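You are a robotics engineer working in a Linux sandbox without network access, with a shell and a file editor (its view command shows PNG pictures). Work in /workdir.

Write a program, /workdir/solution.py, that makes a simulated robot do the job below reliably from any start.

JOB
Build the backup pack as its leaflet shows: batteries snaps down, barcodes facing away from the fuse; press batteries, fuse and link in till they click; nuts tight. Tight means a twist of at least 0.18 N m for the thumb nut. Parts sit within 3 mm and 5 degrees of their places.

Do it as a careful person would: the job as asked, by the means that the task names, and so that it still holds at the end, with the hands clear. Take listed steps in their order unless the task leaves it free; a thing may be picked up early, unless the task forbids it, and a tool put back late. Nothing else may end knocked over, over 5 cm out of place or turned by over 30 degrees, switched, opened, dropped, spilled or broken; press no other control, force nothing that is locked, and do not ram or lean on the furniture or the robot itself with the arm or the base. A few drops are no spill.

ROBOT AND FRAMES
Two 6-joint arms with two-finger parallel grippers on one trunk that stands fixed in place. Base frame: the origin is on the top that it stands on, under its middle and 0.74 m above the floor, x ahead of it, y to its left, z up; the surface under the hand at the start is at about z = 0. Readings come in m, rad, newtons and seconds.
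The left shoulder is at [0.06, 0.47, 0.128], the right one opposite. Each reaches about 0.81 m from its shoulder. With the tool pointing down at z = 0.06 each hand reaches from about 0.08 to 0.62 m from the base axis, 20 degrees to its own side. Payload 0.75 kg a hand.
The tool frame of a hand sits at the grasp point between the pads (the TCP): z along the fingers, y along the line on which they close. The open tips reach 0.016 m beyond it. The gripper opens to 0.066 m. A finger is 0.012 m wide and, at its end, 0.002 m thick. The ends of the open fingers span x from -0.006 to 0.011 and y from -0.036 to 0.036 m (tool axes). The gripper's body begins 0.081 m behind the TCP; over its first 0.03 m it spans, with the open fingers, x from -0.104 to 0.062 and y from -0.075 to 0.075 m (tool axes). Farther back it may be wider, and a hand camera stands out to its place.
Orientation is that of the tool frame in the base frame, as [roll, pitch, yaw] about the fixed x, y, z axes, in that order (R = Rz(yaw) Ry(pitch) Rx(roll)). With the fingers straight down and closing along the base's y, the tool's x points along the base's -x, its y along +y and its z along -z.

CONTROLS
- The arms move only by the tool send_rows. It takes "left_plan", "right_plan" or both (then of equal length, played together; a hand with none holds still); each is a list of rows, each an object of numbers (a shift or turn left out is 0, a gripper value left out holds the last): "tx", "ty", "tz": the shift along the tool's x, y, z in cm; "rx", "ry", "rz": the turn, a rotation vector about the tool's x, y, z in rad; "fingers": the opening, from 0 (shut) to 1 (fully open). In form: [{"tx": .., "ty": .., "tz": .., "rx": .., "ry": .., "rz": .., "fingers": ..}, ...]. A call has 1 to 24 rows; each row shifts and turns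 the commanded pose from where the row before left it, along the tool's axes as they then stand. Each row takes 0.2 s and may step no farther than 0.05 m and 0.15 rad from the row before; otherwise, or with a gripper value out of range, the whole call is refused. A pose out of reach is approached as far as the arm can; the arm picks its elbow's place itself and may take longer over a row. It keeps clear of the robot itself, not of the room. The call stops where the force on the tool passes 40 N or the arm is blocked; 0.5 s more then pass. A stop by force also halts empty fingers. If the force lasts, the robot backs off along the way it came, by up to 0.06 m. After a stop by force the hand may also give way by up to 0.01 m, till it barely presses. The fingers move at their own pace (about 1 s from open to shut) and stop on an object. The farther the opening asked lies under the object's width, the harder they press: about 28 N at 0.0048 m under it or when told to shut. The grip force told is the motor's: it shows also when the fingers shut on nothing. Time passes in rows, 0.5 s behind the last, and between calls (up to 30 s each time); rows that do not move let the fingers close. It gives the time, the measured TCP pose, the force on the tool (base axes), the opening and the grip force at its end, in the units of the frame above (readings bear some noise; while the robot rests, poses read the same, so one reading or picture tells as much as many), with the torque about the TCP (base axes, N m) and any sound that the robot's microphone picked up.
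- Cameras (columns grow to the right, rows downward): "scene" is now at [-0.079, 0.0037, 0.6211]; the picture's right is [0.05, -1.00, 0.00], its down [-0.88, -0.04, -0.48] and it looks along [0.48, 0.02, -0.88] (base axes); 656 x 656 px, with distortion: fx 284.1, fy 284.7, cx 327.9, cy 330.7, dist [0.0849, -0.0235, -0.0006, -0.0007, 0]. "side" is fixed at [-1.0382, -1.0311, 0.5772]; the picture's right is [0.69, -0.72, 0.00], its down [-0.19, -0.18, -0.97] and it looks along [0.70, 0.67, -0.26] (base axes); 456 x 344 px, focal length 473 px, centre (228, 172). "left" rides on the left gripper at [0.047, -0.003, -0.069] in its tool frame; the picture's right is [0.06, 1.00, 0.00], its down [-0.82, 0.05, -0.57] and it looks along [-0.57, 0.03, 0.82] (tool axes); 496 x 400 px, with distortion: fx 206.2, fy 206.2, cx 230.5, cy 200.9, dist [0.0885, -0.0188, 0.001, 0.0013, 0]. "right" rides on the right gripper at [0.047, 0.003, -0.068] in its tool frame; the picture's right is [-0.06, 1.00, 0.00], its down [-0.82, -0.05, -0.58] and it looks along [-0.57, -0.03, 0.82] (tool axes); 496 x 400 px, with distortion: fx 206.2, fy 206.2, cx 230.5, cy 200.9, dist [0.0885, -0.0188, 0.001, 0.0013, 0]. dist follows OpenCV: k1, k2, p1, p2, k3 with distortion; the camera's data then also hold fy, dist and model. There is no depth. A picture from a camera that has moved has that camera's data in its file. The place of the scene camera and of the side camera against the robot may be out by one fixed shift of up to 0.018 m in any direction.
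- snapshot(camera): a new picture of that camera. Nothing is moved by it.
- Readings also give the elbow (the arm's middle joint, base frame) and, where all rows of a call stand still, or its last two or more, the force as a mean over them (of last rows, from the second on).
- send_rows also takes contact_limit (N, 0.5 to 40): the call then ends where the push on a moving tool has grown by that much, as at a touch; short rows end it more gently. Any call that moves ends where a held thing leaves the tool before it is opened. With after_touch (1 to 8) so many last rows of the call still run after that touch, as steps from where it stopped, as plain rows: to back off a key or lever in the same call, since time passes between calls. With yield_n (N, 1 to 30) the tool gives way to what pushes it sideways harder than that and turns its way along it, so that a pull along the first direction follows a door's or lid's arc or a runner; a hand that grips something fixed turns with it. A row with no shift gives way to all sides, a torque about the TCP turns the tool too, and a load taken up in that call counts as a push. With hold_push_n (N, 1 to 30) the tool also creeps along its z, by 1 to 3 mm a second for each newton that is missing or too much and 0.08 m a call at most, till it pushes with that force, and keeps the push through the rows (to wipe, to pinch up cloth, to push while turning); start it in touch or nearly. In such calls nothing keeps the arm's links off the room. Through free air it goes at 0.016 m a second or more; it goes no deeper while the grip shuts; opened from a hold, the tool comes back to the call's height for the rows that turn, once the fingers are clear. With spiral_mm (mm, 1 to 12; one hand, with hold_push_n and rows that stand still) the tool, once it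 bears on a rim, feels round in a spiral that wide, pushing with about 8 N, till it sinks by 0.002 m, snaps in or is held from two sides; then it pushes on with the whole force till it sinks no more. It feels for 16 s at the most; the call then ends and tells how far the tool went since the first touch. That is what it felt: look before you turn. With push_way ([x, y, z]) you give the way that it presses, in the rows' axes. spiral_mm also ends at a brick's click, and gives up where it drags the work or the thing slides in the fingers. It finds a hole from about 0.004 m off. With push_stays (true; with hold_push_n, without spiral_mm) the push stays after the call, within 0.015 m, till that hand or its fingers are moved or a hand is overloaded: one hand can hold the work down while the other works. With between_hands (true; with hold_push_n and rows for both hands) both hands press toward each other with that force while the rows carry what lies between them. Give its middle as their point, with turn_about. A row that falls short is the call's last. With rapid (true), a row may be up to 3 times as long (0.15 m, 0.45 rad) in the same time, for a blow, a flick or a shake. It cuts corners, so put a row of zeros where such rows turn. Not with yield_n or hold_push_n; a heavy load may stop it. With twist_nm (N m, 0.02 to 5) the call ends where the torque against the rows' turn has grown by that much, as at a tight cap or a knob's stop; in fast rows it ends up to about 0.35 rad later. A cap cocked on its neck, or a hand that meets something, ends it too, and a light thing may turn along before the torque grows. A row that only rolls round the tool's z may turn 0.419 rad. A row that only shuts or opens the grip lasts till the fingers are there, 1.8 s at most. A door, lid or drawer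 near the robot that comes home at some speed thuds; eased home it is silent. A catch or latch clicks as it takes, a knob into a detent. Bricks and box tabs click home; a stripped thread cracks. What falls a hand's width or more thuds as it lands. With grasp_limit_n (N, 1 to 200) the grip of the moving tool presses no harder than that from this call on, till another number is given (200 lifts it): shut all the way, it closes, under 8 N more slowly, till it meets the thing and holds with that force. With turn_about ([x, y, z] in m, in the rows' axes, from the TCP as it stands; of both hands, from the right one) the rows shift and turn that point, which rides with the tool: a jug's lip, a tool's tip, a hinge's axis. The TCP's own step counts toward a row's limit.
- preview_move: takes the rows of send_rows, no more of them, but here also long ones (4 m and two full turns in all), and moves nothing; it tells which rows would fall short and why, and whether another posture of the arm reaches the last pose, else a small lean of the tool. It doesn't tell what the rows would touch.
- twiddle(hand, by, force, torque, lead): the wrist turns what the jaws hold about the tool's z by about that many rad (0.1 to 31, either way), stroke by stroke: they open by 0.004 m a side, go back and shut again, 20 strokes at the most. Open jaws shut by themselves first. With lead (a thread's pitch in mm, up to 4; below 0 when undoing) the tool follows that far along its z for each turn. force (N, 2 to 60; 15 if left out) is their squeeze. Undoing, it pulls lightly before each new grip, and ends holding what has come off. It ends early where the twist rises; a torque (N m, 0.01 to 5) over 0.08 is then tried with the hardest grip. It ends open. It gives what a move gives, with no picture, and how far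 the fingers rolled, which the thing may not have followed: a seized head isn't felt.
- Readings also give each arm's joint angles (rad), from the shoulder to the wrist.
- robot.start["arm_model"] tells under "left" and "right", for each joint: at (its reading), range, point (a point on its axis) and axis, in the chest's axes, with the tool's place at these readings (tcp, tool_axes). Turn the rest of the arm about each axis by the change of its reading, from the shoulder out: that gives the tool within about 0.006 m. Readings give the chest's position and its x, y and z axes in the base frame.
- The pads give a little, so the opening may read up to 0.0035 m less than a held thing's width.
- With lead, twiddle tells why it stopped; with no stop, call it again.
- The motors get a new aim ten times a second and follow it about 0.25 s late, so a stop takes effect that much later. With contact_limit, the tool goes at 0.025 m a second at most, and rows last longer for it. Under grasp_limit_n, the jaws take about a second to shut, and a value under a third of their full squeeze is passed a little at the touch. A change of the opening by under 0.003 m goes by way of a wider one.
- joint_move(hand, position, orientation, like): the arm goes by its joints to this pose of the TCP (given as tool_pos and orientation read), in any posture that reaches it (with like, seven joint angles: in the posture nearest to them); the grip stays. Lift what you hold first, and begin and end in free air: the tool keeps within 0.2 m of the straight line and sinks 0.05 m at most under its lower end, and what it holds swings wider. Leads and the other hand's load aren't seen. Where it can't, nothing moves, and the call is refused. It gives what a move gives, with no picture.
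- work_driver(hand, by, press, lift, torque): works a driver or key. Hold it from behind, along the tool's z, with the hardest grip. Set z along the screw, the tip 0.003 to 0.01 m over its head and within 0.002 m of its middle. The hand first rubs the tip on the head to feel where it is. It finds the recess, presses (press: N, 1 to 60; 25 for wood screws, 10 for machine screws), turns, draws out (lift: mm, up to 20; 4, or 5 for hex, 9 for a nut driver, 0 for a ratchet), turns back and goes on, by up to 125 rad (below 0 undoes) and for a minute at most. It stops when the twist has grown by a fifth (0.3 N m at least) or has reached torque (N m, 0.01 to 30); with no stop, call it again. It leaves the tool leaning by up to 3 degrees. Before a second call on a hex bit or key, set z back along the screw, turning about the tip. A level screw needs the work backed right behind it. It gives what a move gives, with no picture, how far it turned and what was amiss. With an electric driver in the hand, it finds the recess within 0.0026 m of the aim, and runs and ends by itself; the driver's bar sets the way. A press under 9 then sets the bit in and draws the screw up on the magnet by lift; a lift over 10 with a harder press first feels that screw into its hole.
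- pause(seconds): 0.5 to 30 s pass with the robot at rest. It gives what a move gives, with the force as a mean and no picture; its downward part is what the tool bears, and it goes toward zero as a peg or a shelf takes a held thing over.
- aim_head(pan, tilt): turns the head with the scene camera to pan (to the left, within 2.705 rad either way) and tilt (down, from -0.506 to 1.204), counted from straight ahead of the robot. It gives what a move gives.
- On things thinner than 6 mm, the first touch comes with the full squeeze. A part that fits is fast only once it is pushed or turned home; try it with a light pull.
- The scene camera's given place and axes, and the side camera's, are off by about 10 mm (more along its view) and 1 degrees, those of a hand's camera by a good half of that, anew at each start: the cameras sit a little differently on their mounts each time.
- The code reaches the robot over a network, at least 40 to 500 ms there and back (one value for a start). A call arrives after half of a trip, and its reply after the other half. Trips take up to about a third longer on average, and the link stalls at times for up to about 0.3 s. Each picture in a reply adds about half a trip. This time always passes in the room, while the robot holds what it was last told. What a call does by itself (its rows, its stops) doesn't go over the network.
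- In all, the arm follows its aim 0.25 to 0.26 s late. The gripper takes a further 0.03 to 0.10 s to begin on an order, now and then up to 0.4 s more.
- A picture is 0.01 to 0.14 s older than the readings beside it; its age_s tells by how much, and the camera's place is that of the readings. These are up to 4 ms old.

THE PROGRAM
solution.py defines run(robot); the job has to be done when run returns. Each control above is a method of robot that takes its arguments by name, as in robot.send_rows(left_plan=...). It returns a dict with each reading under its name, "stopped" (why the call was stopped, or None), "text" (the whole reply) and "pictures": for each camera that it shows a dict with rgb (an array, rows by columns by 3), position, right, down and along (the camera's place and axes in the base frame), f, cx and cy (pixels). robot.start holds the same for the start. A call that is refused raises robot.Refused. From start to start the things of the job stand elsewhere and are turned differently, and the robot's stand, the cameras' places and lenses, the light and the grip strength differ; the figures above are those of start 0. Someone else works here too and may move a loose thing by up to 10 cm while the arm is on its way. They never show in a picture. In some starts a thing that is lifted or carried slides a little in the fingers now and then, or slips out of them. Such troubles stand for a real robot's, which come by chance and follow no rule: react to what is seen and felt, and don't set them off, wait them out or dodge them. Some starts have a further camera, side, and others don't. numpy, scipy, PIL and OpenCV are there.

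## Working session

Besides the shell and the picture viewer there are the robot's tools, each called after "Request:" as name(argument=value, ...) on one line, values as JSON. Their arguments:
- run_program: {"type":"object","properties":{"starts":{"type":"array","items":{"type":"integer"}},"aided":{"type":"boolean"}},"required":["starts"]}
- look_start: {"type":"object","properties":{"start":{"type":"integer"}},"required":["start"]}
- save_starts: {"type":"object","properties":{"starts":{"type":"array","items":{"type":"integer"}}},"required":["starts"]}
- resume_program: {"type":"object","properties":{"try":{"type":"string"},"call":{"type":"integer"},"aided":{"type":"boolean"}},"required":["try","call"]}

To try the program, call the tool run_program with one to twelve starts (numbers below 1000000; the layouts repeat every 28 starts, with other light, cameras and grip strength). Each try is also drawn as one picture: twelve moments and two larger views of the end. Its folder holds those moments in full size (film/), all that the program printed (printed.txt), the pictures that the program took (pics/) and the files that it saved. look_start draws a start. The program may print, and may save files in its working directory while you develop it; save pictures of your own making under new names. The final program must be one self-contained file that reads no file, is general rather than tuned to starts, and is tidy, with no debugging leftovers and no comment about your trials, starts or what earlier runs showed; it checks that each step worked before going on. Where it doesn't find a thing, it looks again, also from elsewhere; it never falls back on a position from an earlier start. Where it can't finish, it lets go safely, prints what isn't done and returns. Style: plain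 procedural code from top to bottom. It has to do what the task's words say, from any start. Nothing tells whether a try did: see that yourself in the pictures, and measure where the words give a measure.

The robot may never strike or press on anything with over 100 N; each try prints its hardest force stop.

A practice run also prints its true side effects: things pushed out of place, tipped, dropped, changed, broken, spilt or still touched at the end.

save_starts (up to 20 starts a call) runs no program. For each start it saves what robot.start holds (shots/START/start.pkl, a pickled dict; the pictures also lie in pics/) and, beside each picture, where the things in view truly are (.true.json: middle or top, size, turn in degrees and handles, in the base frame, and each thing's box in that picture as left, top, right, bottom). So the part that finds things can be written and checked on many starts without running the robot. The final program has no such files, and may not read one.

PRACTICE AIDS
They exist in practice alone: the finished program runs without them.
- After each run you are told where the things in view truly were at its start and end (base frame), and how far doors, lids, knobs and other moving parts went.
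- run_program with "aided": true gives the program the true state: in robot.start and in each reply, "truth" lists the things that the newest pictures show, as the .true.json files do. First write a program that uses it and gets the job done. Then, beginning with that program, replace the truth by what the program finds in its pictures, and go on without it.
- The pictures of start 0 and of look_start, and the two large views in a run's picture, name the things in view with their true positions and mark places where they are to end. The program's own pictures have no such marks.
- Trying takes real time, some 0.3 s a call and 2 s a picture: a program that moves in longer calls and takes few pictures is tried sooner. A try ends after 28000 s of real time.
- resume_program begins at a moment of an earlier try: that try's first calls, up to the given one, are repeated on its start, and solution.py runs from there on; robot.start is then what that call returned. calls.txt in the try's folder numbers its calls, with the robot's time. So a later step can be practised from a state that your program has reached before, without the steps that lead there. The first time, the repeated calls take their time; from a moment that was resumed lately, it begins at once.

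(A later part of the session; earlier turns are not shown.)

Request:
run_program(starts=[0,26], aided=true)

```text
start 0: the program ran to its end; ended at 591 s after 371 calls; force stops 0; side effects: none; picture: runs/025_start0/film.png
truly, at the start (base frame, m): backup pack base middle [0.157, 0.02, 0.043], turned -89.0 degrees; clamp plate middle [0.167, -0.235, 0.028], turned -88.0 degrees; backup battery middle [0.196, 0.346, 0.032], turned -94.0 degrees; backup battery middle [0.191, 0.286, 0.032], turned 86.0 degrees; backup battery middle [0.186, 0.226, 0.032], turned -94.0 degrees; backup battery middle [0.141, 0.35, 0.032], turned 86.0 degrees; backup battery middle [0.136, 0.29, 0.032], turned -94.0 degrees; backup battery middle [0.131, 0.23, 0.032], turned -94.0 degrees; thumb nut middle [0.103, -0.267, 0.016], turned 92.0 degrees; thumb nut middle [0.105, -0.314, 0.016], turned 92.0 degrees; fuse carrier middle [0.1, -0.167, 0.025], turned -88.0 degrees; link plug middle [0.102, -0.219, 0.027], turned 92.0 degrees; backup pack leaflet middle [0.366, -0.003, 0.133], turned -91.0 degrees; yellow t-shirt middle [0.315, 0.52, 0.011], its own corners (two of the hem, then the upper outer ends) [[0.435, 0.543, 0.013], [0.433, 0.478, 0.009], [0.347, 0.449, 0.009], [0.348, 0.592, 0.011]], the middle of its top edge [0.44, 0.522, 0.008], 27% lying open; vacuum head leaflet middle [0.621, 0.02, 0.133], turned -90.0 degrees; clamp board middle [0.134, -0.236, 0.009], turned -88.0 degrees
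truly, at the end (base frame, m): backup pack base middle [0.157, 0.02, 0.043], turned -89.0 degrees; clamp plate middle [0.176, 0.02, 0.081], turned -89.0 degrees; backup battery middle [0.197, 0.065, 0.045], turned -89.0 degrees; backup battery middle [0.198, 0.021, 0.045], turned -89.0 degrees; backup battery middle [0.199, -0.023, 0.045], turned -89.0 degrees; backup battery middle [0.155, 0.064, 0.045], turned -89.0 degrees; backup battery middle [0.156, 0.02, 0.045], turned -89.0 degrees; backup battery middle [0.157, -0.024, 0.045], turned -89.0 degrees; thumb nut middle [0.178, -0.061, 0.082], turned -28.0 degrees; thumb nut middle [0.175, 0.103, 0.082], turned 157.0 degrees; fuse carrier middle [0.107, 0.059, 0.038], turned -89.0 degrees; link plug middle [0.109, -0.021, 0.039], turned 91.0 degrees; battery board middle [0.156, 0.289, 0.011], turned -94.0 degrees; clamp board middle [0.134, -0.236, 0.009], turned -88.0 degrees; teal t-shirt middle [0.366, -0.48, 0.011], its own corners (two of the hem, then the upper outer ends) [[0.485, -0.457, 0.013], [0.483, -0.522, 0.009], [0.397, -0.551, 0.009], [0.398, -0.408, 0.011]], the middle of its top edge [0.491, -0.478, 0.008], 28% lying open; yellow t-shirt middle [0.315, 0.52, 0.011], its own corners (two of the hem, then the upper outer ends) [[0.435, 0.543, 0.013], [0.433, 0.478, 0.009], [0.347, 0.449, 0.009], [0.348, 0.592, 0.011]], the middle of its top edge [0.44, 0.522, 0.008], 27% lying open
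The backup pack is built.

start 26: the program ran to its end; ended at 550 s after 334 calls; force stops 0; side effects: none; picture: runs/025_start26/film.png
truly, at the start (base frame, m): backup pack base middle [0.163, 0.036, 0.043], turned -94.0 degrees; clamp plate middle [0.145, -0.237, 0.028], turned -92.0 degrees; backup battery middle [0.186, 0.364, 0.032], turned -85.0 degrees; backup battery middle [0.192, 0.305, 0.032], turned 95.0 degrees; backup battery middle [0.197, 0.245, 0.032], turned -85.0 degrees; backup battery middle [0.132, 0.359, 0.032], turned 95.0 degrees; backup battery middle [0.137, 0.3, 0.032], turned -85.0 degrees; backup battery middle [0.142, 0.24, 0.032], turned -85.0 degrees; thumb nut middle [0.078, -0.265, 0.016], turned 88.0 degrees; thumb nut middle [0.077, -0.312, 0.016], turned 88.0 degrees; fuse carrier middle [0.082, -0.165, 0.025], turned -92.0 degrees; link plug middle [0.08, -0.217, 0.027], turned 88.0 degrees; teal t-shirt middle [0.365, -0.481, 0.011], its own corners (two of the hem, then the upper outer ends) [[0.485, -0.457, 0.013], [0.483, -0.522, 0.009], [0.397, -0.551, 0.009], [0.398, -0.408, 0.011]], the middle of its top edge [0.49, -0.478, 0.008], 28% lying open; box leaflet middle [0.621, -0.412, 0.133], turned -90.0 degrees; yellow t-shirt middle [0.315, 0.519, 0.011], its own corners (two of the hem, then the upper outer ends) [[0.435, 0.543, 0.013], [0.433, 0.478, 0.009], [0.347, 0.449, 0.009], [0.348, 0.592, 0.011]], the middle of its top edge [0.44, 0.522, 0.008], 27% lying open; battery board middle [0.157, 0.301, 0.011], turned -85.0 degrees
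truly, at the end (base frame, m): backup pack base middle [0.163, 0.036, 0.043], turned -94.0 degrees; clamp plate middle [0.145, -0.237, 0.028], turned -92.0 degrees; backup battery middle [0.207, 0.078, 0.045], turned -94.0 degrees; backup battery middle [0.204, 0.034, 0.045], turned -94.0 degrees; backup battery middle [0.201, -0.01, 0.045], turned -94.0 degrees; backup battery middle [0.166, 0.086, 0.045], turned -94.0 degrees; backup battery middle [0.162, 0.036, 0.045], turned -95.0 degrees; backup battery middle [0.142, 0.24, 0.032], turned -85.0 degrees; thumb nut middle [0.078, -0.265, 0.016], turned 88.0 degrees; thumb nut middle [0.077, -0.312, 0.016], turned 88.0 degrees; fuse carrier middle [0.082, -0.165, 0.025], turned -92.0 degrees; link plug middle [0.08, -0.217, 0.027], turned 88.0 degrees; battery board middle [0.156, 0.302, 0.011], turned -85.0 degrees; clamp board middle [0.112, -0.236, 0.009], turned -92.0 degrees; yellow t-shirt middle [0.315, 0.519, 0.011], its own corners (two of the hem, then the upper outer ends) [[0.435, 0.543, 0.013], [0.433, 0.478, 0.009], [0.347, 0.449, 0.009], [0.348, 0.592, 0.011]], the middle of its top edge [0.44, 0.522, 0.008], 27% lying open; teal t-shirt middle [0.365, -0.481, 0.011], its own corners (two of the hem, then the upper outer ends) [[0.485, -0.457, 0.013], [0.483, -0.522, 0.009], [0.397, -0.551, 0.009], [0.398, -0.408, 0.011]], the middle of its top edge [0.49, -0.478, 0.008], 28% lying open
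the battery has not clicked
the battery has not clicked
the battery has not clicked
the battery has not clicked
the battery has not clicked
the battery has not clicked
the battery has not clicked
the battery has not clicked
the battery has not clicked
the battery has not clicked
the battery has not clicked
the battery has not clicked
the battery has not clicked
the battery has not clicked
the battery has not clicked
the battery has not clicked
Not done: battery, battery, clamp plate, thumb nut, thumb nut, fuse, link
```

```bash
cd /workdir; awk '/step4/{f=1} f' runs/025_start26/log.txt | head -48 | cut -c1-200
```

```text
 101  152.4  CHECKPOINT step4 cpu 17
 103  156.5 [056] sight battery board 0.804 238 [ 1.55 -2.09  0.04 -0.12 -0.45 -0.48] unlike 0.102
 103  156.5 [057] part battery 0.7 19 0.768 [-0.02  0.1  -0.   -0.09 -0.04  0.37]
 103  156.5  barcode -0.413 [0.01 0.41] 0.012
 103  156.5 [058] part battery 0.967 37 0.882 [-0.08  0.03  0.    0.05  0.02  0.15]
 103  156.5  barcode -0.381 [0.27 0.33] 0.811
 103  156.5  plan battery left total 7.947 first 7.947 base SEAT [-44.   -0.9  22. ] w 16.9 26.9 tip [-7.61 -0.   36.03] lean 7.188 7.5
 105  162.2 [059] sight battery board 0.748 237 [-2.52 -0.65  0.13 -0.37  0.94 -0.07] unlike 0.061
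 105  162.2 [060] part battery 0.924 63 0.873 [ 0.05 -0.03 -0.01  0.21 -0.03  0.14]
 107  163.7 [061] sight battery board 0.738 233 [-0.17 -0.22  0.06 -0.14  0.04  0.04] unlike 0.006
 107  163.7 [062] part battery 0.909 62 0.894 [-0.03  0.07 -0.01  0.23  0.   -0.54]
 108  165.4  settle [-0.63  0.44 -0.2  -0.18 -0.35 -0.11]
 109  166.8  at grasp [-0.5  -1.05 -1.    0.35 -0.02 -0.24] [-0.2 -0.5  1.8]
 110  167.8  gripped 16.4 [-0.25 -0.72 -0.77  0.22  0.1  -0.14] [1.3 0.3 0.5]
 114  176.3 [063] held battery 0.622 50 [ 0.24  0.03  0.02 -0.02 -1.46  0.03]
 114  176.3 [064] sight base 0.946 402 [-1.39 -2.51 -3.06 -0.28 -0.09 -0.17] unlike 0.24
 116  178.4 [065] held battery 0.901 72 [-0.04  0.04  2.3   0.03 -8.83 -0.2 ]
 116  178.4 [066] sight base 0.903 391 [0.31 1.65 0.39 0.27 0.13 0.92] unlike 0.065
 118  180.4 [067] held battery 0.911 72 [ 0.06 -0.01 -0.01  0.01  0.24  0.  ]
 118  180.4 [068] sight base 0.879 401 [ 0.13  1.89  0.29  0.08 -0.24  0.17] unlike 0.017
 120  181.9 [069] held battery 0.904 72 [-0.09  0.06 -0.01  0.02  0.1  -0.23]
 120  181.9 [070] sight base 0.87 380 [-0.02 -0.16  0.08 -0.07 -0.02 -0.07] unlike 0.005
 121  183.6  settle [-0.02  1.2   1.18 -0.05  0.16 -0.24]
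 122  184.6  settle [-0.82  0.89 -0.01 -0.08 -0.29  0.32]
 123  185.6  settle [-0.18  1.15 -0.33 -0.2  -0.13 -0.16]
 124  186.6  settle [ 0.47  0.67  0.82 -0.16  0.02  0.07]
 125  188.2  entered battery [ 2.19 -0.31 10.72 -0.12 -0.57 -0.34] [-0.8  3.8 11.4] TRUE [0.164, 0.076, 0.058] yaw -95.0 tilt 7 foot 32
 126  205.1   > send_rows ['the left tool went since the first touch: [0.0005, 0.0082, -0.006]']
 126  205.1  spiral [-5.32  0.38  4.78  0.07 -1.15  0.35] [-2.2  0.2  7.5]
 130  209.4 [071] held battery 0.658 52 [-0.16  0.01 -0.01  0.03 -0.34 -0.16]
 130  209.4 [072] sight base 0.89 393 [ 0.04 -0.16 -0.16  0.12  0.03 -0.04] unlike 0.005
 131  211.3  settle [-1.88 -0.36 -0.84  0.19 -0.06 -0.2 ]
 132  212.3  settle [-0.13  0.39 -0.17 -0.04 -0.18 -0.21]
 133  214.1  entered battery [-0.29 -0.56  9.54 -0.15 -0.09 -0.08] [0.3 3.8 8.5] TRUE [0.164, 0.077, 0.058] yaw -94.0 tilt 9 foot 31
 134  230.9   > send_rows ['the left tool went since the first touch: [0.0008, 0.0066, -0.0051]', 'stopped in row 3 (left hand): it sank and bears again, or is held from two sides; the commanded pose 
 134  230.9  spiral [-6.2   1.13  4.2   1.04 -1.01 -0.57] [ 0.3 -1.1 -1. ]
 138  234.2 [073] held battery 0.786 62 [-0.18  0.04 -0.01  0.07 -0.2  -0.34]
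 138  234.2 [074] sight base 0.877 383 [-0.08  0.1   0.06  0.04  0.02  0.02] unlike 0.003
 139  236.2  settle [-0.32  1.28 -0.25 -0.2  -0.33 -0.16]
 140  237.2  settle [-0.52  1.06  1.27 -0.1  -0.06  0.08]
 141  238.8  entered battery [-0.72 -0.44  9.23 -0.07 -0.38 -0.26] [-1.1  3.8  9.1] TRUE [0.164, 0.077, 0.058] yaw -95.0 tilt 9 foot 32
 142  254.6   > send_rows ['the left tool went since the first touch: [0.0007, 0.0057, -0.0054]', 'stopped in row 3 (left hand): it sank and bears again, or is held from two sides; the commanded pose 
 142  254.6  spiral [-6.27  1.26  3.59  1.18 -0.59  0.26] [-0.3  0.5  2.5]
 146  257.8 [075] held battery 0.8 64 [ 0.2   0.02 -0.   -0.01  0.11  0.06]
 146  257.8 [076] sight base 0.887 390 [ 0.06  0.15 -0.1  -0.01 -0.04  0.03] unlike 0.002
 147  259.8  settle [-1.04  0.37  0.1  -0.02 -0.25 -0.12]
 148  261.4  entered battery [ 2.61  0.35 10.08  0.06 -0.35 -0.25] [-0.3  4.7 11.1] TRUE [0.164, 0.074, 0.058] yaw -95.0 tilt 8 foot 32
 149  277.8   > send_rows ['the left tool went since the first touch: [0.0033, 0.008, -0.0029]']
```

```bash
cd /workdir; awk '/step6/{f=1} f' runs/025_start0/log.txt | grep -v -E "settle|at grasp|sight" | cut -c1-175 | head -90
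```

```text
 132  203.1  CHECKPOINT step6 cpu 22
 132  203.1  plan plate right total 4.828 first 4.828 base SEAT [ 0. 20. 70.] w 59.6 66.0 tip [0. 0. 9.] lean 0.0 0.0
 135  209.9 [070] part plate 0.877 276 0.877 [ 0.27  0.05  0.15 -0.03 -0.   -0.08]
 138  214.6  gripped 59.4 [-0.21  0.28  0.11 -0.01 -0.08  0.07] [0.5 0.6 7.2]
 141  219.3 [071] held plate 0.677 206 [-0.09  0.03  0.23 -0.02 -3.55  0.19]
 143  220.9 [073] held plate 0.71 217 [ 0.05  0.04  0.11 -0.01 -0.45 -0.  ]
 146  225.2  entered plate [ 0.41  0.4   6.07 -0.01 -0.    0.03] [ 0.8  0.3 -0.9] TRUE [0.177, 0.02, 0.086] yaw -89.0 tilt 4 foot 73
 147  226.7  down [-0.07  0.08  2.17 -0.07  0.17  0.02] [-0.5 -0.5  6.4]
 151  230.0 [076] part plate 0.844 197 0.844 [-0.06 -0.31  0.07  0.17  0.42  0.3 ]
 151  230.0  SEATED plate [ 0.26 -0.17  0.07 -0.41  0.18  0.3 ] TRUE [0.176, 0.02, 0.082] yaw -89.0 tilt 0 foot 70
 151  230.0  CHECKPOINT step7 cpu 25
 151  230.0  plan nut right total 5.914 first 5.914 base SEAT [82. 20. 75.] w 27.0 37.0 tip [ 3.  -0.   3.5] lean 0.0 0.0
 153  235.5 [078] part nut 0.838 38 0.899 [ 0.01 -0.05 -0.    0.01 -0.04  0.01]
 155  237.6 [080] part nut 0.796 58 0.943 [-0.01 -0.07  0.    0.05  0.01  0.04]
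 158  241.3  gripped 26.1 [-0.53  0.72  0.45 -0.24 -0.17 -0.23] [-1.7 -0.1  5. ]
 161  246.8 [081] held nut 0.905 57 [ 0.51 -0.05  0.07 -0.    0.4   0.01]
 163  250.0  entered nut [ 0.05 -0.3   7.01 -0.18  0.07 -0.18] [-1.5 -1.3 11.6] TRUE [0.178, -0.061, 0.088] yaw 0.0 tilt 0 foot 81
 166  253.4  stroke True 1.54 6.767 [ 0.01 -0.39  6.46] 26.4 [-0.08, -0.02, 0.01]
 171  264.0  stroke True 5.69 5.862 [ 0.11 -0.19  6.76] 25.9 [-0.02, -0.03, 0.08]
 176  270.4 [084] part nut 0.829 63 0.945 [ 0.07  0.07 -0.18  0.04 -0.05  0.01]
 176  270.4  nut at [81.92 20.09 80.68] TRUE [0.178, -0.061, 0.087] yaw -57.0 tilt 0 foot 80
 182  282.1  stroke True 5.693 4.772 [0.1  0.2  5.51] 24.6 [-0.03, -0.02, 0.02]
 187  292.5  stroke True 5.688 3.867 [0.   1.   5.71] 24.8 [-0.06, 0.02, 0.03]
 192  302.5  stroke True 5.684 2.962 [0.   0.9  5.61] 24.4 [-0.06, -0.01, 0.02]
 197  312.7  stroke True 5.684 2.057 [0.2  1.6  5.31] 24.6 [-0.02, -0.02, 0.03]
 202  322.8  stroke True 5.684 1.153 [0.2  1.5  4.81] 24.7 [-0.09, -0.09, 0.07]
 207  331.9   > send_rows ['stopped in row 10 (right hand): the torque grew by the amount asked; the commanded pose is now the measured one']
 207  331.9  stroke False 3.417 0.609 [-3.6  -3.2   4.01] 25.0 [-0.1, -0.02, -0.18]
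 212  336.8 [086] part nut 0.852 63 0.953 [ 0.06  0.03  0.01  0.02 -0.04  0.02]
 212  336.8  nut at [81.97 20.07 75.62] TRUE [0.178, -0.061, 0.082] yaw -15.0 tilt 0 foot 75
 217  346.0   > send_rows ['stopped in row 13 (right hand): the torque grew by the amount asked; the commanded pose is now the measured one']
 217  346.0  stroke False 0.56 0.53 [-3.53  2.34  1.62] 24.8 [0.1, -0.03, -0.36]
 222  350.8 [088] part nut 0.851 64 0.953 [ 0.04  0.02  0.07 -0.01 -0.01  0.01]
 222  350.8  nut at [81.98 20.04 75.6 ] TRUE [0.178, -0.061, 0.082] yaw -28.0 tilt 0 foot 75
 227  357.3   > send_rows ['stopped in row 5 (right hand): the torque grew by the amount asked; the commanded pose is now the measured one']
 227  357.3  stroke False 0.148 0.574 [1.02 0.12 1.59] 24.3 [-0.15, 0.01, -0.2]
 232  361.6 [090] part nut 0.85 63 0.95 [ 0.02  0.01  0.04  0.01 -0.04  0.01]
 232  361.6  nut at [81.99 20.03 75.62] TRUE [0.178, -0.061, 0.082] yaw -28.0 tilt 0 foot 75
 232  361.6  CHECKPOINT step8 cpu 30
 232  361.6  plan nut right total 12.1 first 6.042 base rest [ 80.  -40.   22.1] w 27.0 37.0 tip [ 0.39 -0.    7.03] lean 7.5 7.5
 234  373.7 [092] part nut 0.817 37 0.918 [-0.01 -0.02 -0.   -0.02 -0.03  0.05]
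 236  376.1 [094] part nut 0.817 60 0.939 [-0.03  0.05  0.   -0.12 -0.05  0.2 ]
 239  380.2  gripped 26.4 [-0.08 -0.26  0.71  0.01 -0.11  0.41] [ 0.4 -1.5  8.5]
 242  386.1 [095] held nut 0.965 65 [ 0.42  0.    0.02 -0.01 -0.28  0.  ]
 244  390.6  put down [-0.01 -0.11  0.08  0.13 -0.06 -0.05] [-0.3  1.3  5.3]
 247  393.7  plan nut left total 6.058 first 6.058 base SEAT [-82.  20.  75.] w 27.0 37.0 tip [-3.   0.   3.5] lean 0.0 0.0
 250  402.6 [098] part nut 0.842 62 0.924 [-0.15 -0.12 -0.02 -0.01 -0.06  0.02]
 253  406.4  gripped 26.0 [-0.79 -0.92  0.08  0.03 -0.15 -0.1 ] [-0.1  1.8  1.7]
 256  410.5 [099] held nut 0.92 56 [-0.16 -0.01  0.03 -0.01  0.07  0.  ]
 260  415.6  entered nut [ 1.29 -1.62 10.06 -0.72 -0.27 -0.09] [ 0.9  1.6 11.5] TRUE [0.176, 0.101, 0.092] yaw -179.0 tilt 2 foot 84
 263  417.7 [101] held nut 0.942 55 [-0.27  0.03  0.01 -0.01  0.45 -0.01]
 265  421.1  entered nut [ 0.62  0.03  6.36  0.12 -0.13  0.07] [-0.4  1.2  9.8] TRUE [0.175, 0.103, 0.088] yaw -179.0 tilt 0 foot 81
 268  425.8  stroke True 4.228 5.683 [-0.44  0.7   6.03] 26.3 [0.03, 0.02, 0.06]
 273  436.4  stroke True 5.681 4.779 [ 0.56 -0.7   6.53] 25.6 [0.03, -0.01, 0.07]
 279  447.6 [104] part nut 0.833 61 0.938 [ 0.16  0.11 -0.12 -0.01 -0.03 -0.  ]
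 279  447.6  nut at [-82.1   20.17  79.66] TRUE [0.175, 0.103, 0.087] yaw -28.0 tilt 0 foot 79
 285  457.9  stroke True 5.684 3.759 [ 0.13 -0.41  7.65] 24.4 [0.04, 0.04, 0.02]
 290  468.3  stroke True 5.681 2.855 [ 0.83 -1.51  7.55] 24.3 [-0.02, -0.01, 0.01]
 295  478.4  stroke True 5.69 1.949 [ 0.93 -1.61  7.15] 24.6 [-0.02, -0.06, 0.04]
 300  489.0  stroke True 5.685 1.045 [ 1.03 -1.71  6.25] 24.7 [-0.01, 0.0, 0.05]
 305  499.4  stroke True 5.681 0.14 [ 1.23 -1.81  5.15] 24.7 [-0.02, 0.03, 0.05]
 310  508.2   > send_rows ['stopped in row 5 (left hand): the torque grew by the amount asked; the commanded pose is now the measured one']
 310  508.2  stroke False 1.524 0 [-12.47   0.49   4.85] 16.4 [0.05, 0.03, -0.02]
 315  512.4 [106] part nut 0.828 61 0.946 [ 0.16  0.13  0.02 -0.05 -0.   -0.01]
 315  512.4  nut at [-82.12  20.17  75.02] TRUE [0.175, 0.103, 0.082] yaw 165.0 tilt 0 foot 75
 320  519.3   > send_rows ['stopped in row 4 (left hand): the torque grew by the amount asked; the commanded pose is now the measured one']
 320  519.3  stroke False 0.112 0 [ 0.18 -0.39  2.81] 24.5 [-0.05, 0.03, 0.04]
 325  523.3 [108] part nut 0.814 60 0.944 [ 0.17  0.1  -0.01 -0.03  0.01 -0.  ]
 325  523.3  nut at [-82.09  20.17  74.99] TRUE [0.175, 0.103, 0.082] yaw 158.0 tilt 0 foot 75
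 330  529.8   > send_rows ['stopped in row 3 (left hand): the torque grew by the amount asked; the commanded pose is now the measured one']
 330  529.8  stroke False 0.049 0 [-0.32  0.    2.62] 24.0 [-0.04, 0.02, -0.17]
 335  533.7 [110] part nut 0.819 60 0.944 [ 0.16  0.11 -0.01 -0.04  0.    0.  ]
 335  533.7  nut at [-82.1   20.16  74.99] TRUE [0.175, 0.103, 0.082] yaw 157.0 tilt 0 foot 75
 335  533.7  CHECKPOINT step9 cpu 46
 335  533.7  plan fuse right total 5.118 first 5.118 base SEAT [-40. -49.  22.] w 13.9 23.9 tip [ 0.  0. 18.] lean 0.0 0.0
 338  541.1 [112] part fuse 0.992 51 0.863 [-0.05  0.22 -0.02  0.05  0.12  0.17]
 340  543.5 [114] part fuse 0.991 71 0.923 [-0.03  0.04 -0.03 -0.03  0.16 -0.  ]
 343  547.3  gripped 12.7 [ 0.19 -0.54 -0.24  0.21  0.18 -0.26] [0.3 0.  6.7]
 346  551.6 [115] held fuse 0.876 49 [-0.01  0.07  0.06  0.03  0.23 -0.02]
 348  554.0 [117] held fuse 0.876 49 [ 0.03  0.06  0.03  0.04  0.25 -0.06]
 350  557.8  entered fuse [-0.32  0.02  6.05 -0.03  0.13 -0.14] [ 0.5 -0.2  3.6] TRUE [0.107, 0.059, 0.045] yaw -89.0 tilt 1 foot 27
 351  559.7   > send_rows ['heard: snap']
 351  559.7  pressed 13 [-0.45 -0.08 -0.54 -0.03  0.02 -0.14] [-0.5 -0.5 12.3] snap
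 355  563.0 [120] part fuse 0.979 74 0.936 [ 0.01  0.08 -0.04  0.03  0.04 -0.21]
 355  563.0  SEATED fuse [-0.09  0.   -0.04 -0.03  0.03 -0.21] TRUE [0.107, 0.059, 0.038] yaw -89.0 tilt 1 foot 21
 355  563.0  CHECKPOINT step10 cpu 50
 355  563.0  plan link right total 4.884 first 4.884 base SEAT [ 40. -49.  22.] w 22.0 32.0 tip [ 0.  0. 19.] lean 0.0 0.0
 357  569.3 [122] part link 0.997 55 0.491 [-0.07  0.01 -0.01 -0.02 -0.11 -0.03]
 360  573.2  gripped 20.4 [-0.13 -0.09  0.37  0.23  0.   -0.51] [0.2 1.  2. ]
 363  577.7 [123] held link 0.965 32 [-0.66 -0.   -0.04 -0.   -0.2  -0.  ]
```

```bash
cd /workdir; ls; wc -l src/*; ls runs | tail -8; cat dev/mk.sh
```

```text
__pycache__
dev
dev_v1
pics
runs
shots
solution.py
src
src_v1
start0
tmp
   72 src/a_head.py
   82 src/b_solid.py
   50 src/c_models.py
  214 src/d_vision.py
   58 src/e_fingers.py
  139 src/f_loose.py
  283 src/g_arm.py
  163 src/h_look.py
  188 src/i_plan.py
  297 src/j_handle.py
  242 src/k_job.py
 1788 total
021_start0
022_start0
023_start0
023_start26
024_start0
024_start26
025_start0
025_start26
#!/bin/bash
# mk.sh X.py [state.pkl]
cd /workdir; cat src/[a-z]_*.py dev/$1 dev/rec.py > solution.py
if [ -n "$2" ]; then echo "BLOB='$(base64 -w0 $2)'" >> solution.py; fi
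python3 -m py_compile solution.py
```

```bash
cd /workdir; cat src/a_head.py src/b_solid.py src/c_models.py
```

```text
"""Builds the backup pack: batteries, clamp plate, thumb nuts, fuse and link, in the leaflet's order.

The arms' readings are some millimetres and degrees off, so every grasp and every insertion is
steered by the hand camera: the outlines of simple solid models are fitted to its pictures.
Poses are 4x4 matrices in metres. A thing's frame has x to the right, y away from the robot
and z up, with its origin under its middle.
"""
from itertools import product

import cv2
import numpy as np
from scipy.spatial.transform import Rotation

MM = 0.001
DEG = np.pi / 180


# ---------------------------------------------------------------- poses

def pose(shift=(0, 0, 0), turn=(0, 0, 0)):
    T = np.eye(4)
    T[:3, :3] = cv2.Rodrigues(np.array(turn, float))[0]
    T[:3, 3] = shift
    return T


def at(x=0.0, y=0.0, z=0.0, yaw=0.0):
    """A pose from millimetres and degrees."""
    return pose((x * MM, y * MM, z * MM), (0, 0, yaw * DEG))


def inv(T):
    return np.linalg.inv(T)


def about(axis, angle):
    return pose(turn=np.eye(3)[axis] * angle)


def carry(T, points):
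    """Points moved by a pose, or by each of a stack of poses."""
    return np.asarray(points) @ np.swapaxes(T[..., :3, :3], -1, -2) + T[..., None, :3, 3]


def raised(T, height):
    T = T.copy()
    T[..., 2, 3] += height
    return T


def turn_of(T):
    return Rotation.from_matrix(T[:3, :3]).as_rotvec()


def gap(A, B):
    """Shift and turn that lead from A to B, in A's axes."""
    D = inv(A) @ B
    return np.r_[D[:3, 3], turn_of(D)]


def yaw_of(T):
    return np.arctan2(T[1, 0], T[0, 0])


def unit(v):
    return v / np.maximum(np.linalg.norm(v, axis=-1, keepdims=True), 1e-12)


def spread(x, y, z, rx, ry, rz):
    """Standard deviations from millimetres and degrees."""
    return np.array([x * MM, y * MM, z * MM, rx * DEG, ry * DEG, rz * DEG])


# ---------------------------------------------------------------- solid models

def prism(corners, z0, z1, colour, edge):
    """An upright convex prism (mm) whose edges are rounded by `edge`."""
    corners = np.array(corners, float) * MM
    count = len(corners)
    side = unit(np.roll(corners, -1, 0) - corners)
    out = np.c_[side[:, 1], -side[:, 0]]
    before = np.roll(out, 1, 0)
    core = corners - edge * MM * (out + before) / (1 + np.sum(out * before, 1, keepdims=True))
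    points = np.r_[np.c_[core, np.full(count, (z0 + edge) * MM)],
                   np.c_[core, np.full(count, (z1 - edge) * MM)]]
    normals = np.r_[np.c_[out, np.zeros(count)], [[0, 0, -1], [0, 0, 1]]]
    offsets = np.r_[np.sum(out * corners, 1), -z0 * MM, z1 * MM]
    i = np.arange(count)
    j = (i + 1) % count
    edges = np.r_[np.c_[i, j, i, np.full(count, count)],
                  np.c_[i + count, j + count, i, np.full(count, count + 1)],
                  np.c_[j, j + count, i, j]]
    middle = points.mean(0)
    return dict(points=points, normals=normals, offsets=offsets, edges=edges, colour=colour, edge=edge * MM,
                middle=middle, radius=np.linalg.norm(points - middle, axis=1).max() + 2 * edge * MM)


def box(x, y, width, depth, z0, z1, colour, edge=0.0):
    corners = [(x + a * width / 2, y + b * depth / 2) for a, b in ((-1, -1), (1, -1), (1, 1), (-1, 1))]
    return prism(corners, z0, z1, colour, edge)


def drum(x, y, across, z0, z1, colour, edge=0.0, sides=24):
    angles = np.arange(sides) * 2 * np.pi / sides
    return prism(np.c_[x + across / 2 * np.cos(angles), y + across / 2 * np.sin(angles)], z0, z1, colour, edge)


def placed(T, solids):
    moved = []
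    for solid in solids:
        normals = solid['normals'] @ T[:3, :3].T
        moved.append(dict(solid, points=carry(T, solid['points']), middle=carry(T, [solid['middle']])[0],
                          normals=normals, offsets=solid['offsets'] + normals @ T[:3, 3]))
    return moved


def bounds(solids):
    """The lowest and the highest corner of the box round some solids."""
    return (np.min([s['points'].min(0) - s['edge'] for s in solids], 0),
            np.max([s['points'].max(0) + s['edge'] for s in solids], 0))


def ray_depths(solids, eye, rays):
    """How far each ray goes till it enters each solid (inf where it misses)."""
    depths = np.full((len(rays), len(solids)), np.inf)
    if not solids:
        return depths
    ways = np.array([solid['middle'] for solid in solids]) - eye
    near = np.sum(ways ** 2, 1) - (rays @ ways.T) ** 2 < np.array([solid['radius'] for solid in solids]) ** 2
    for k in np.flatnonzero(near.any(0)):
        solid, which = solids[k], np.flatnonzero(near[:, k])
        slope = rays[which] @ solid['normals'].T
        slope[np.abs(slope) < 1e-9] = 1e-9
        reach = (solid['offsets'] - solid['normals'] @ eye) / slope
        enter = np.where(slope < 0, reach, -np.inf).max(1)
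        leave = np.where(slope > 0, reach, np.inf).min(1)
        depths[which, k] = np.where((enter < leave) & (enter > 0), enter, np.inf)
    return depths


def clearance(points, solids, enough):
    """How far each point is from the nearest solid (below 0: inside it), up to `enough`."""
    flat = points.reshape(-1, 3)
    x, y, z = flat.T.copy()
    least, most = flat.min(0) - enough, flat.max(0) + enough
    found = np.full(len(flat), float(enough))
    for solid in solids:
        low, high = bounds([solid])
        if np.all(low < most) and np.all(high > least):
            low, high = low - enough, high + enough
            which = np.flatnonzero((z < high[2]) & (x > low[0]) & (x < high[0]) & (y > low[1]) & (y < high[1]))
            found[which] = np.minimum(found[which], (flat[which] @ solid['normals'].T - solid['offsets']).max(1))
    return found.reshape(points.shape[:-1])


# ---------------------------------------------------------------- the things (mm)

BOARD_TOP = 8.0
DECK = 22.0
PLATE_SEAT = 70.0
NUT_SEAT = 75.0
STUD_TOP = 85.0
SOCKETS = [(x, y) for y in (41.1, -0.9) for x in (0, -44, 44)]
HOLDERS = [(x, y) for y in (35, -20) for x in (0, -60, 60)]
STUDS = [(82, 20), (-82, 20)]
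FUSE_SOCKET = (-40, -49)
LINK_SOCKET = (40, -49)

# The first solid of each part is the one that it is found by. A battery's barcode faces along y.
PARTS = {
    'battery': [box(0, 0, 26, 17, 3, 48.5, 'teal', 1.9), box(-12, -8.2, 3.6, 2.2, 2.5, 47, 'stripe'),
                box(0, 8.4, 20, 0.4, 28, 39, 'label'), box(0, 0, 24, 15, 2.8, 3.2, 'snaps'),
                box(0, 0, 20, 7, 0, 3, 'snaps')],
    'plate': [box(0, 0, 59.5, 13.5, 5, 23, 'dark', 1.6), box(0, 0, 192, 54, 0, 5, 'light', 0.5)],
    'nut': [drum(0, 0, 26.9, 4.8, 14.9, 'yellow', 0.3), drum(0, 0, 13, 0, 4.8, 'yellow'),
            drum(0, 0, 6.4, 14.9, 15, 'bore', sides=12), drum(0, 0, 6.4, -0.1, 0, 'bore', sides=12)],
    'fuse': [box(0, 0, 32, 14, 11, 34, 'yellow', 2), box(0, 0, 26, 10, 0, 11, 'yellow')],
    'link': [drum(0, 0, 22, 11.5, 37, 'red', 2.2), drum(0, 0, 14, 0, 11.5, 'yellow', 1)],
}
ROUND = ('nut', 'link')
MIDDLES = {kind: pose(np.mean(bounds(solids), 0)) for kind, solids in PARTS.items()}

STANDS = {
    'base': ([box(0, 0, 210, 140, 0, DECK, 'light', 2.2),
              box(*FUSE_SOCKET, 34.7, 18.2, DECK, DECK + 9.9, 'dark'),
              drum(*LINK_SOCKET, 23.1, DECK, DECK + 12, 'dark')]
             + [box(x, y, 35.1, 25.7, DECK, DECK + 11.8, 'dark') for x, y in SOCKETS]
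             + [drum(x, y, 12, DECK, PLATE_SEAT, 'steel', sides=6) for x, y in STUDS]
             + [drum(x, y, 6, PLATE_SEAT, STUD_TOP, 'steel', sides=6) for x, y in STUDS]),
    'battery board': ([box(0, 0, 200, 140, 0, BOARD_TOP, 'board')]
                      + [box(x, y, 36.3, 27, BOARD_TOP, 20, 'dark') for x, y in HOLDERS]),
    'parts board': ([box(0, 0, 200, 140, 0, BOARD_TOP, 'board'),
                     box(-70, -32, 35.8, 19.8, BOARD_TOP, 16, 'dark'),
                     drum(-18, -32, 23.9, BOARD_TOP, 19, 'dark')]
                    + [box(x, 33, 7.5, 60, BOARD_TOP, 16, 'dark') for x in (50, -50)]),
    'leaflet': placed(about(0, -27 * DEG), [box(0, 1, 420, 2, 0, 297, 'light'), box(0, 0, 410, 1, 8, 290, 'print')]),
}

# Where the parts are kept on their boards.
STOCK = {
    'battery board': [('battery', at(x, y, BOARD_TOP)) for x, y in HOLDERS],
    'parts board': [('plate', at(0, 33, 16)), ('nut', at(30, -32, BOARD_TOP)), ('nut', at(77, -32, BOARD_TOP)),
                    ('fuse', at(-70, -32, BOARD_TOP)), ('link', at(-18, -32, BOARD_TOP))],
}
```

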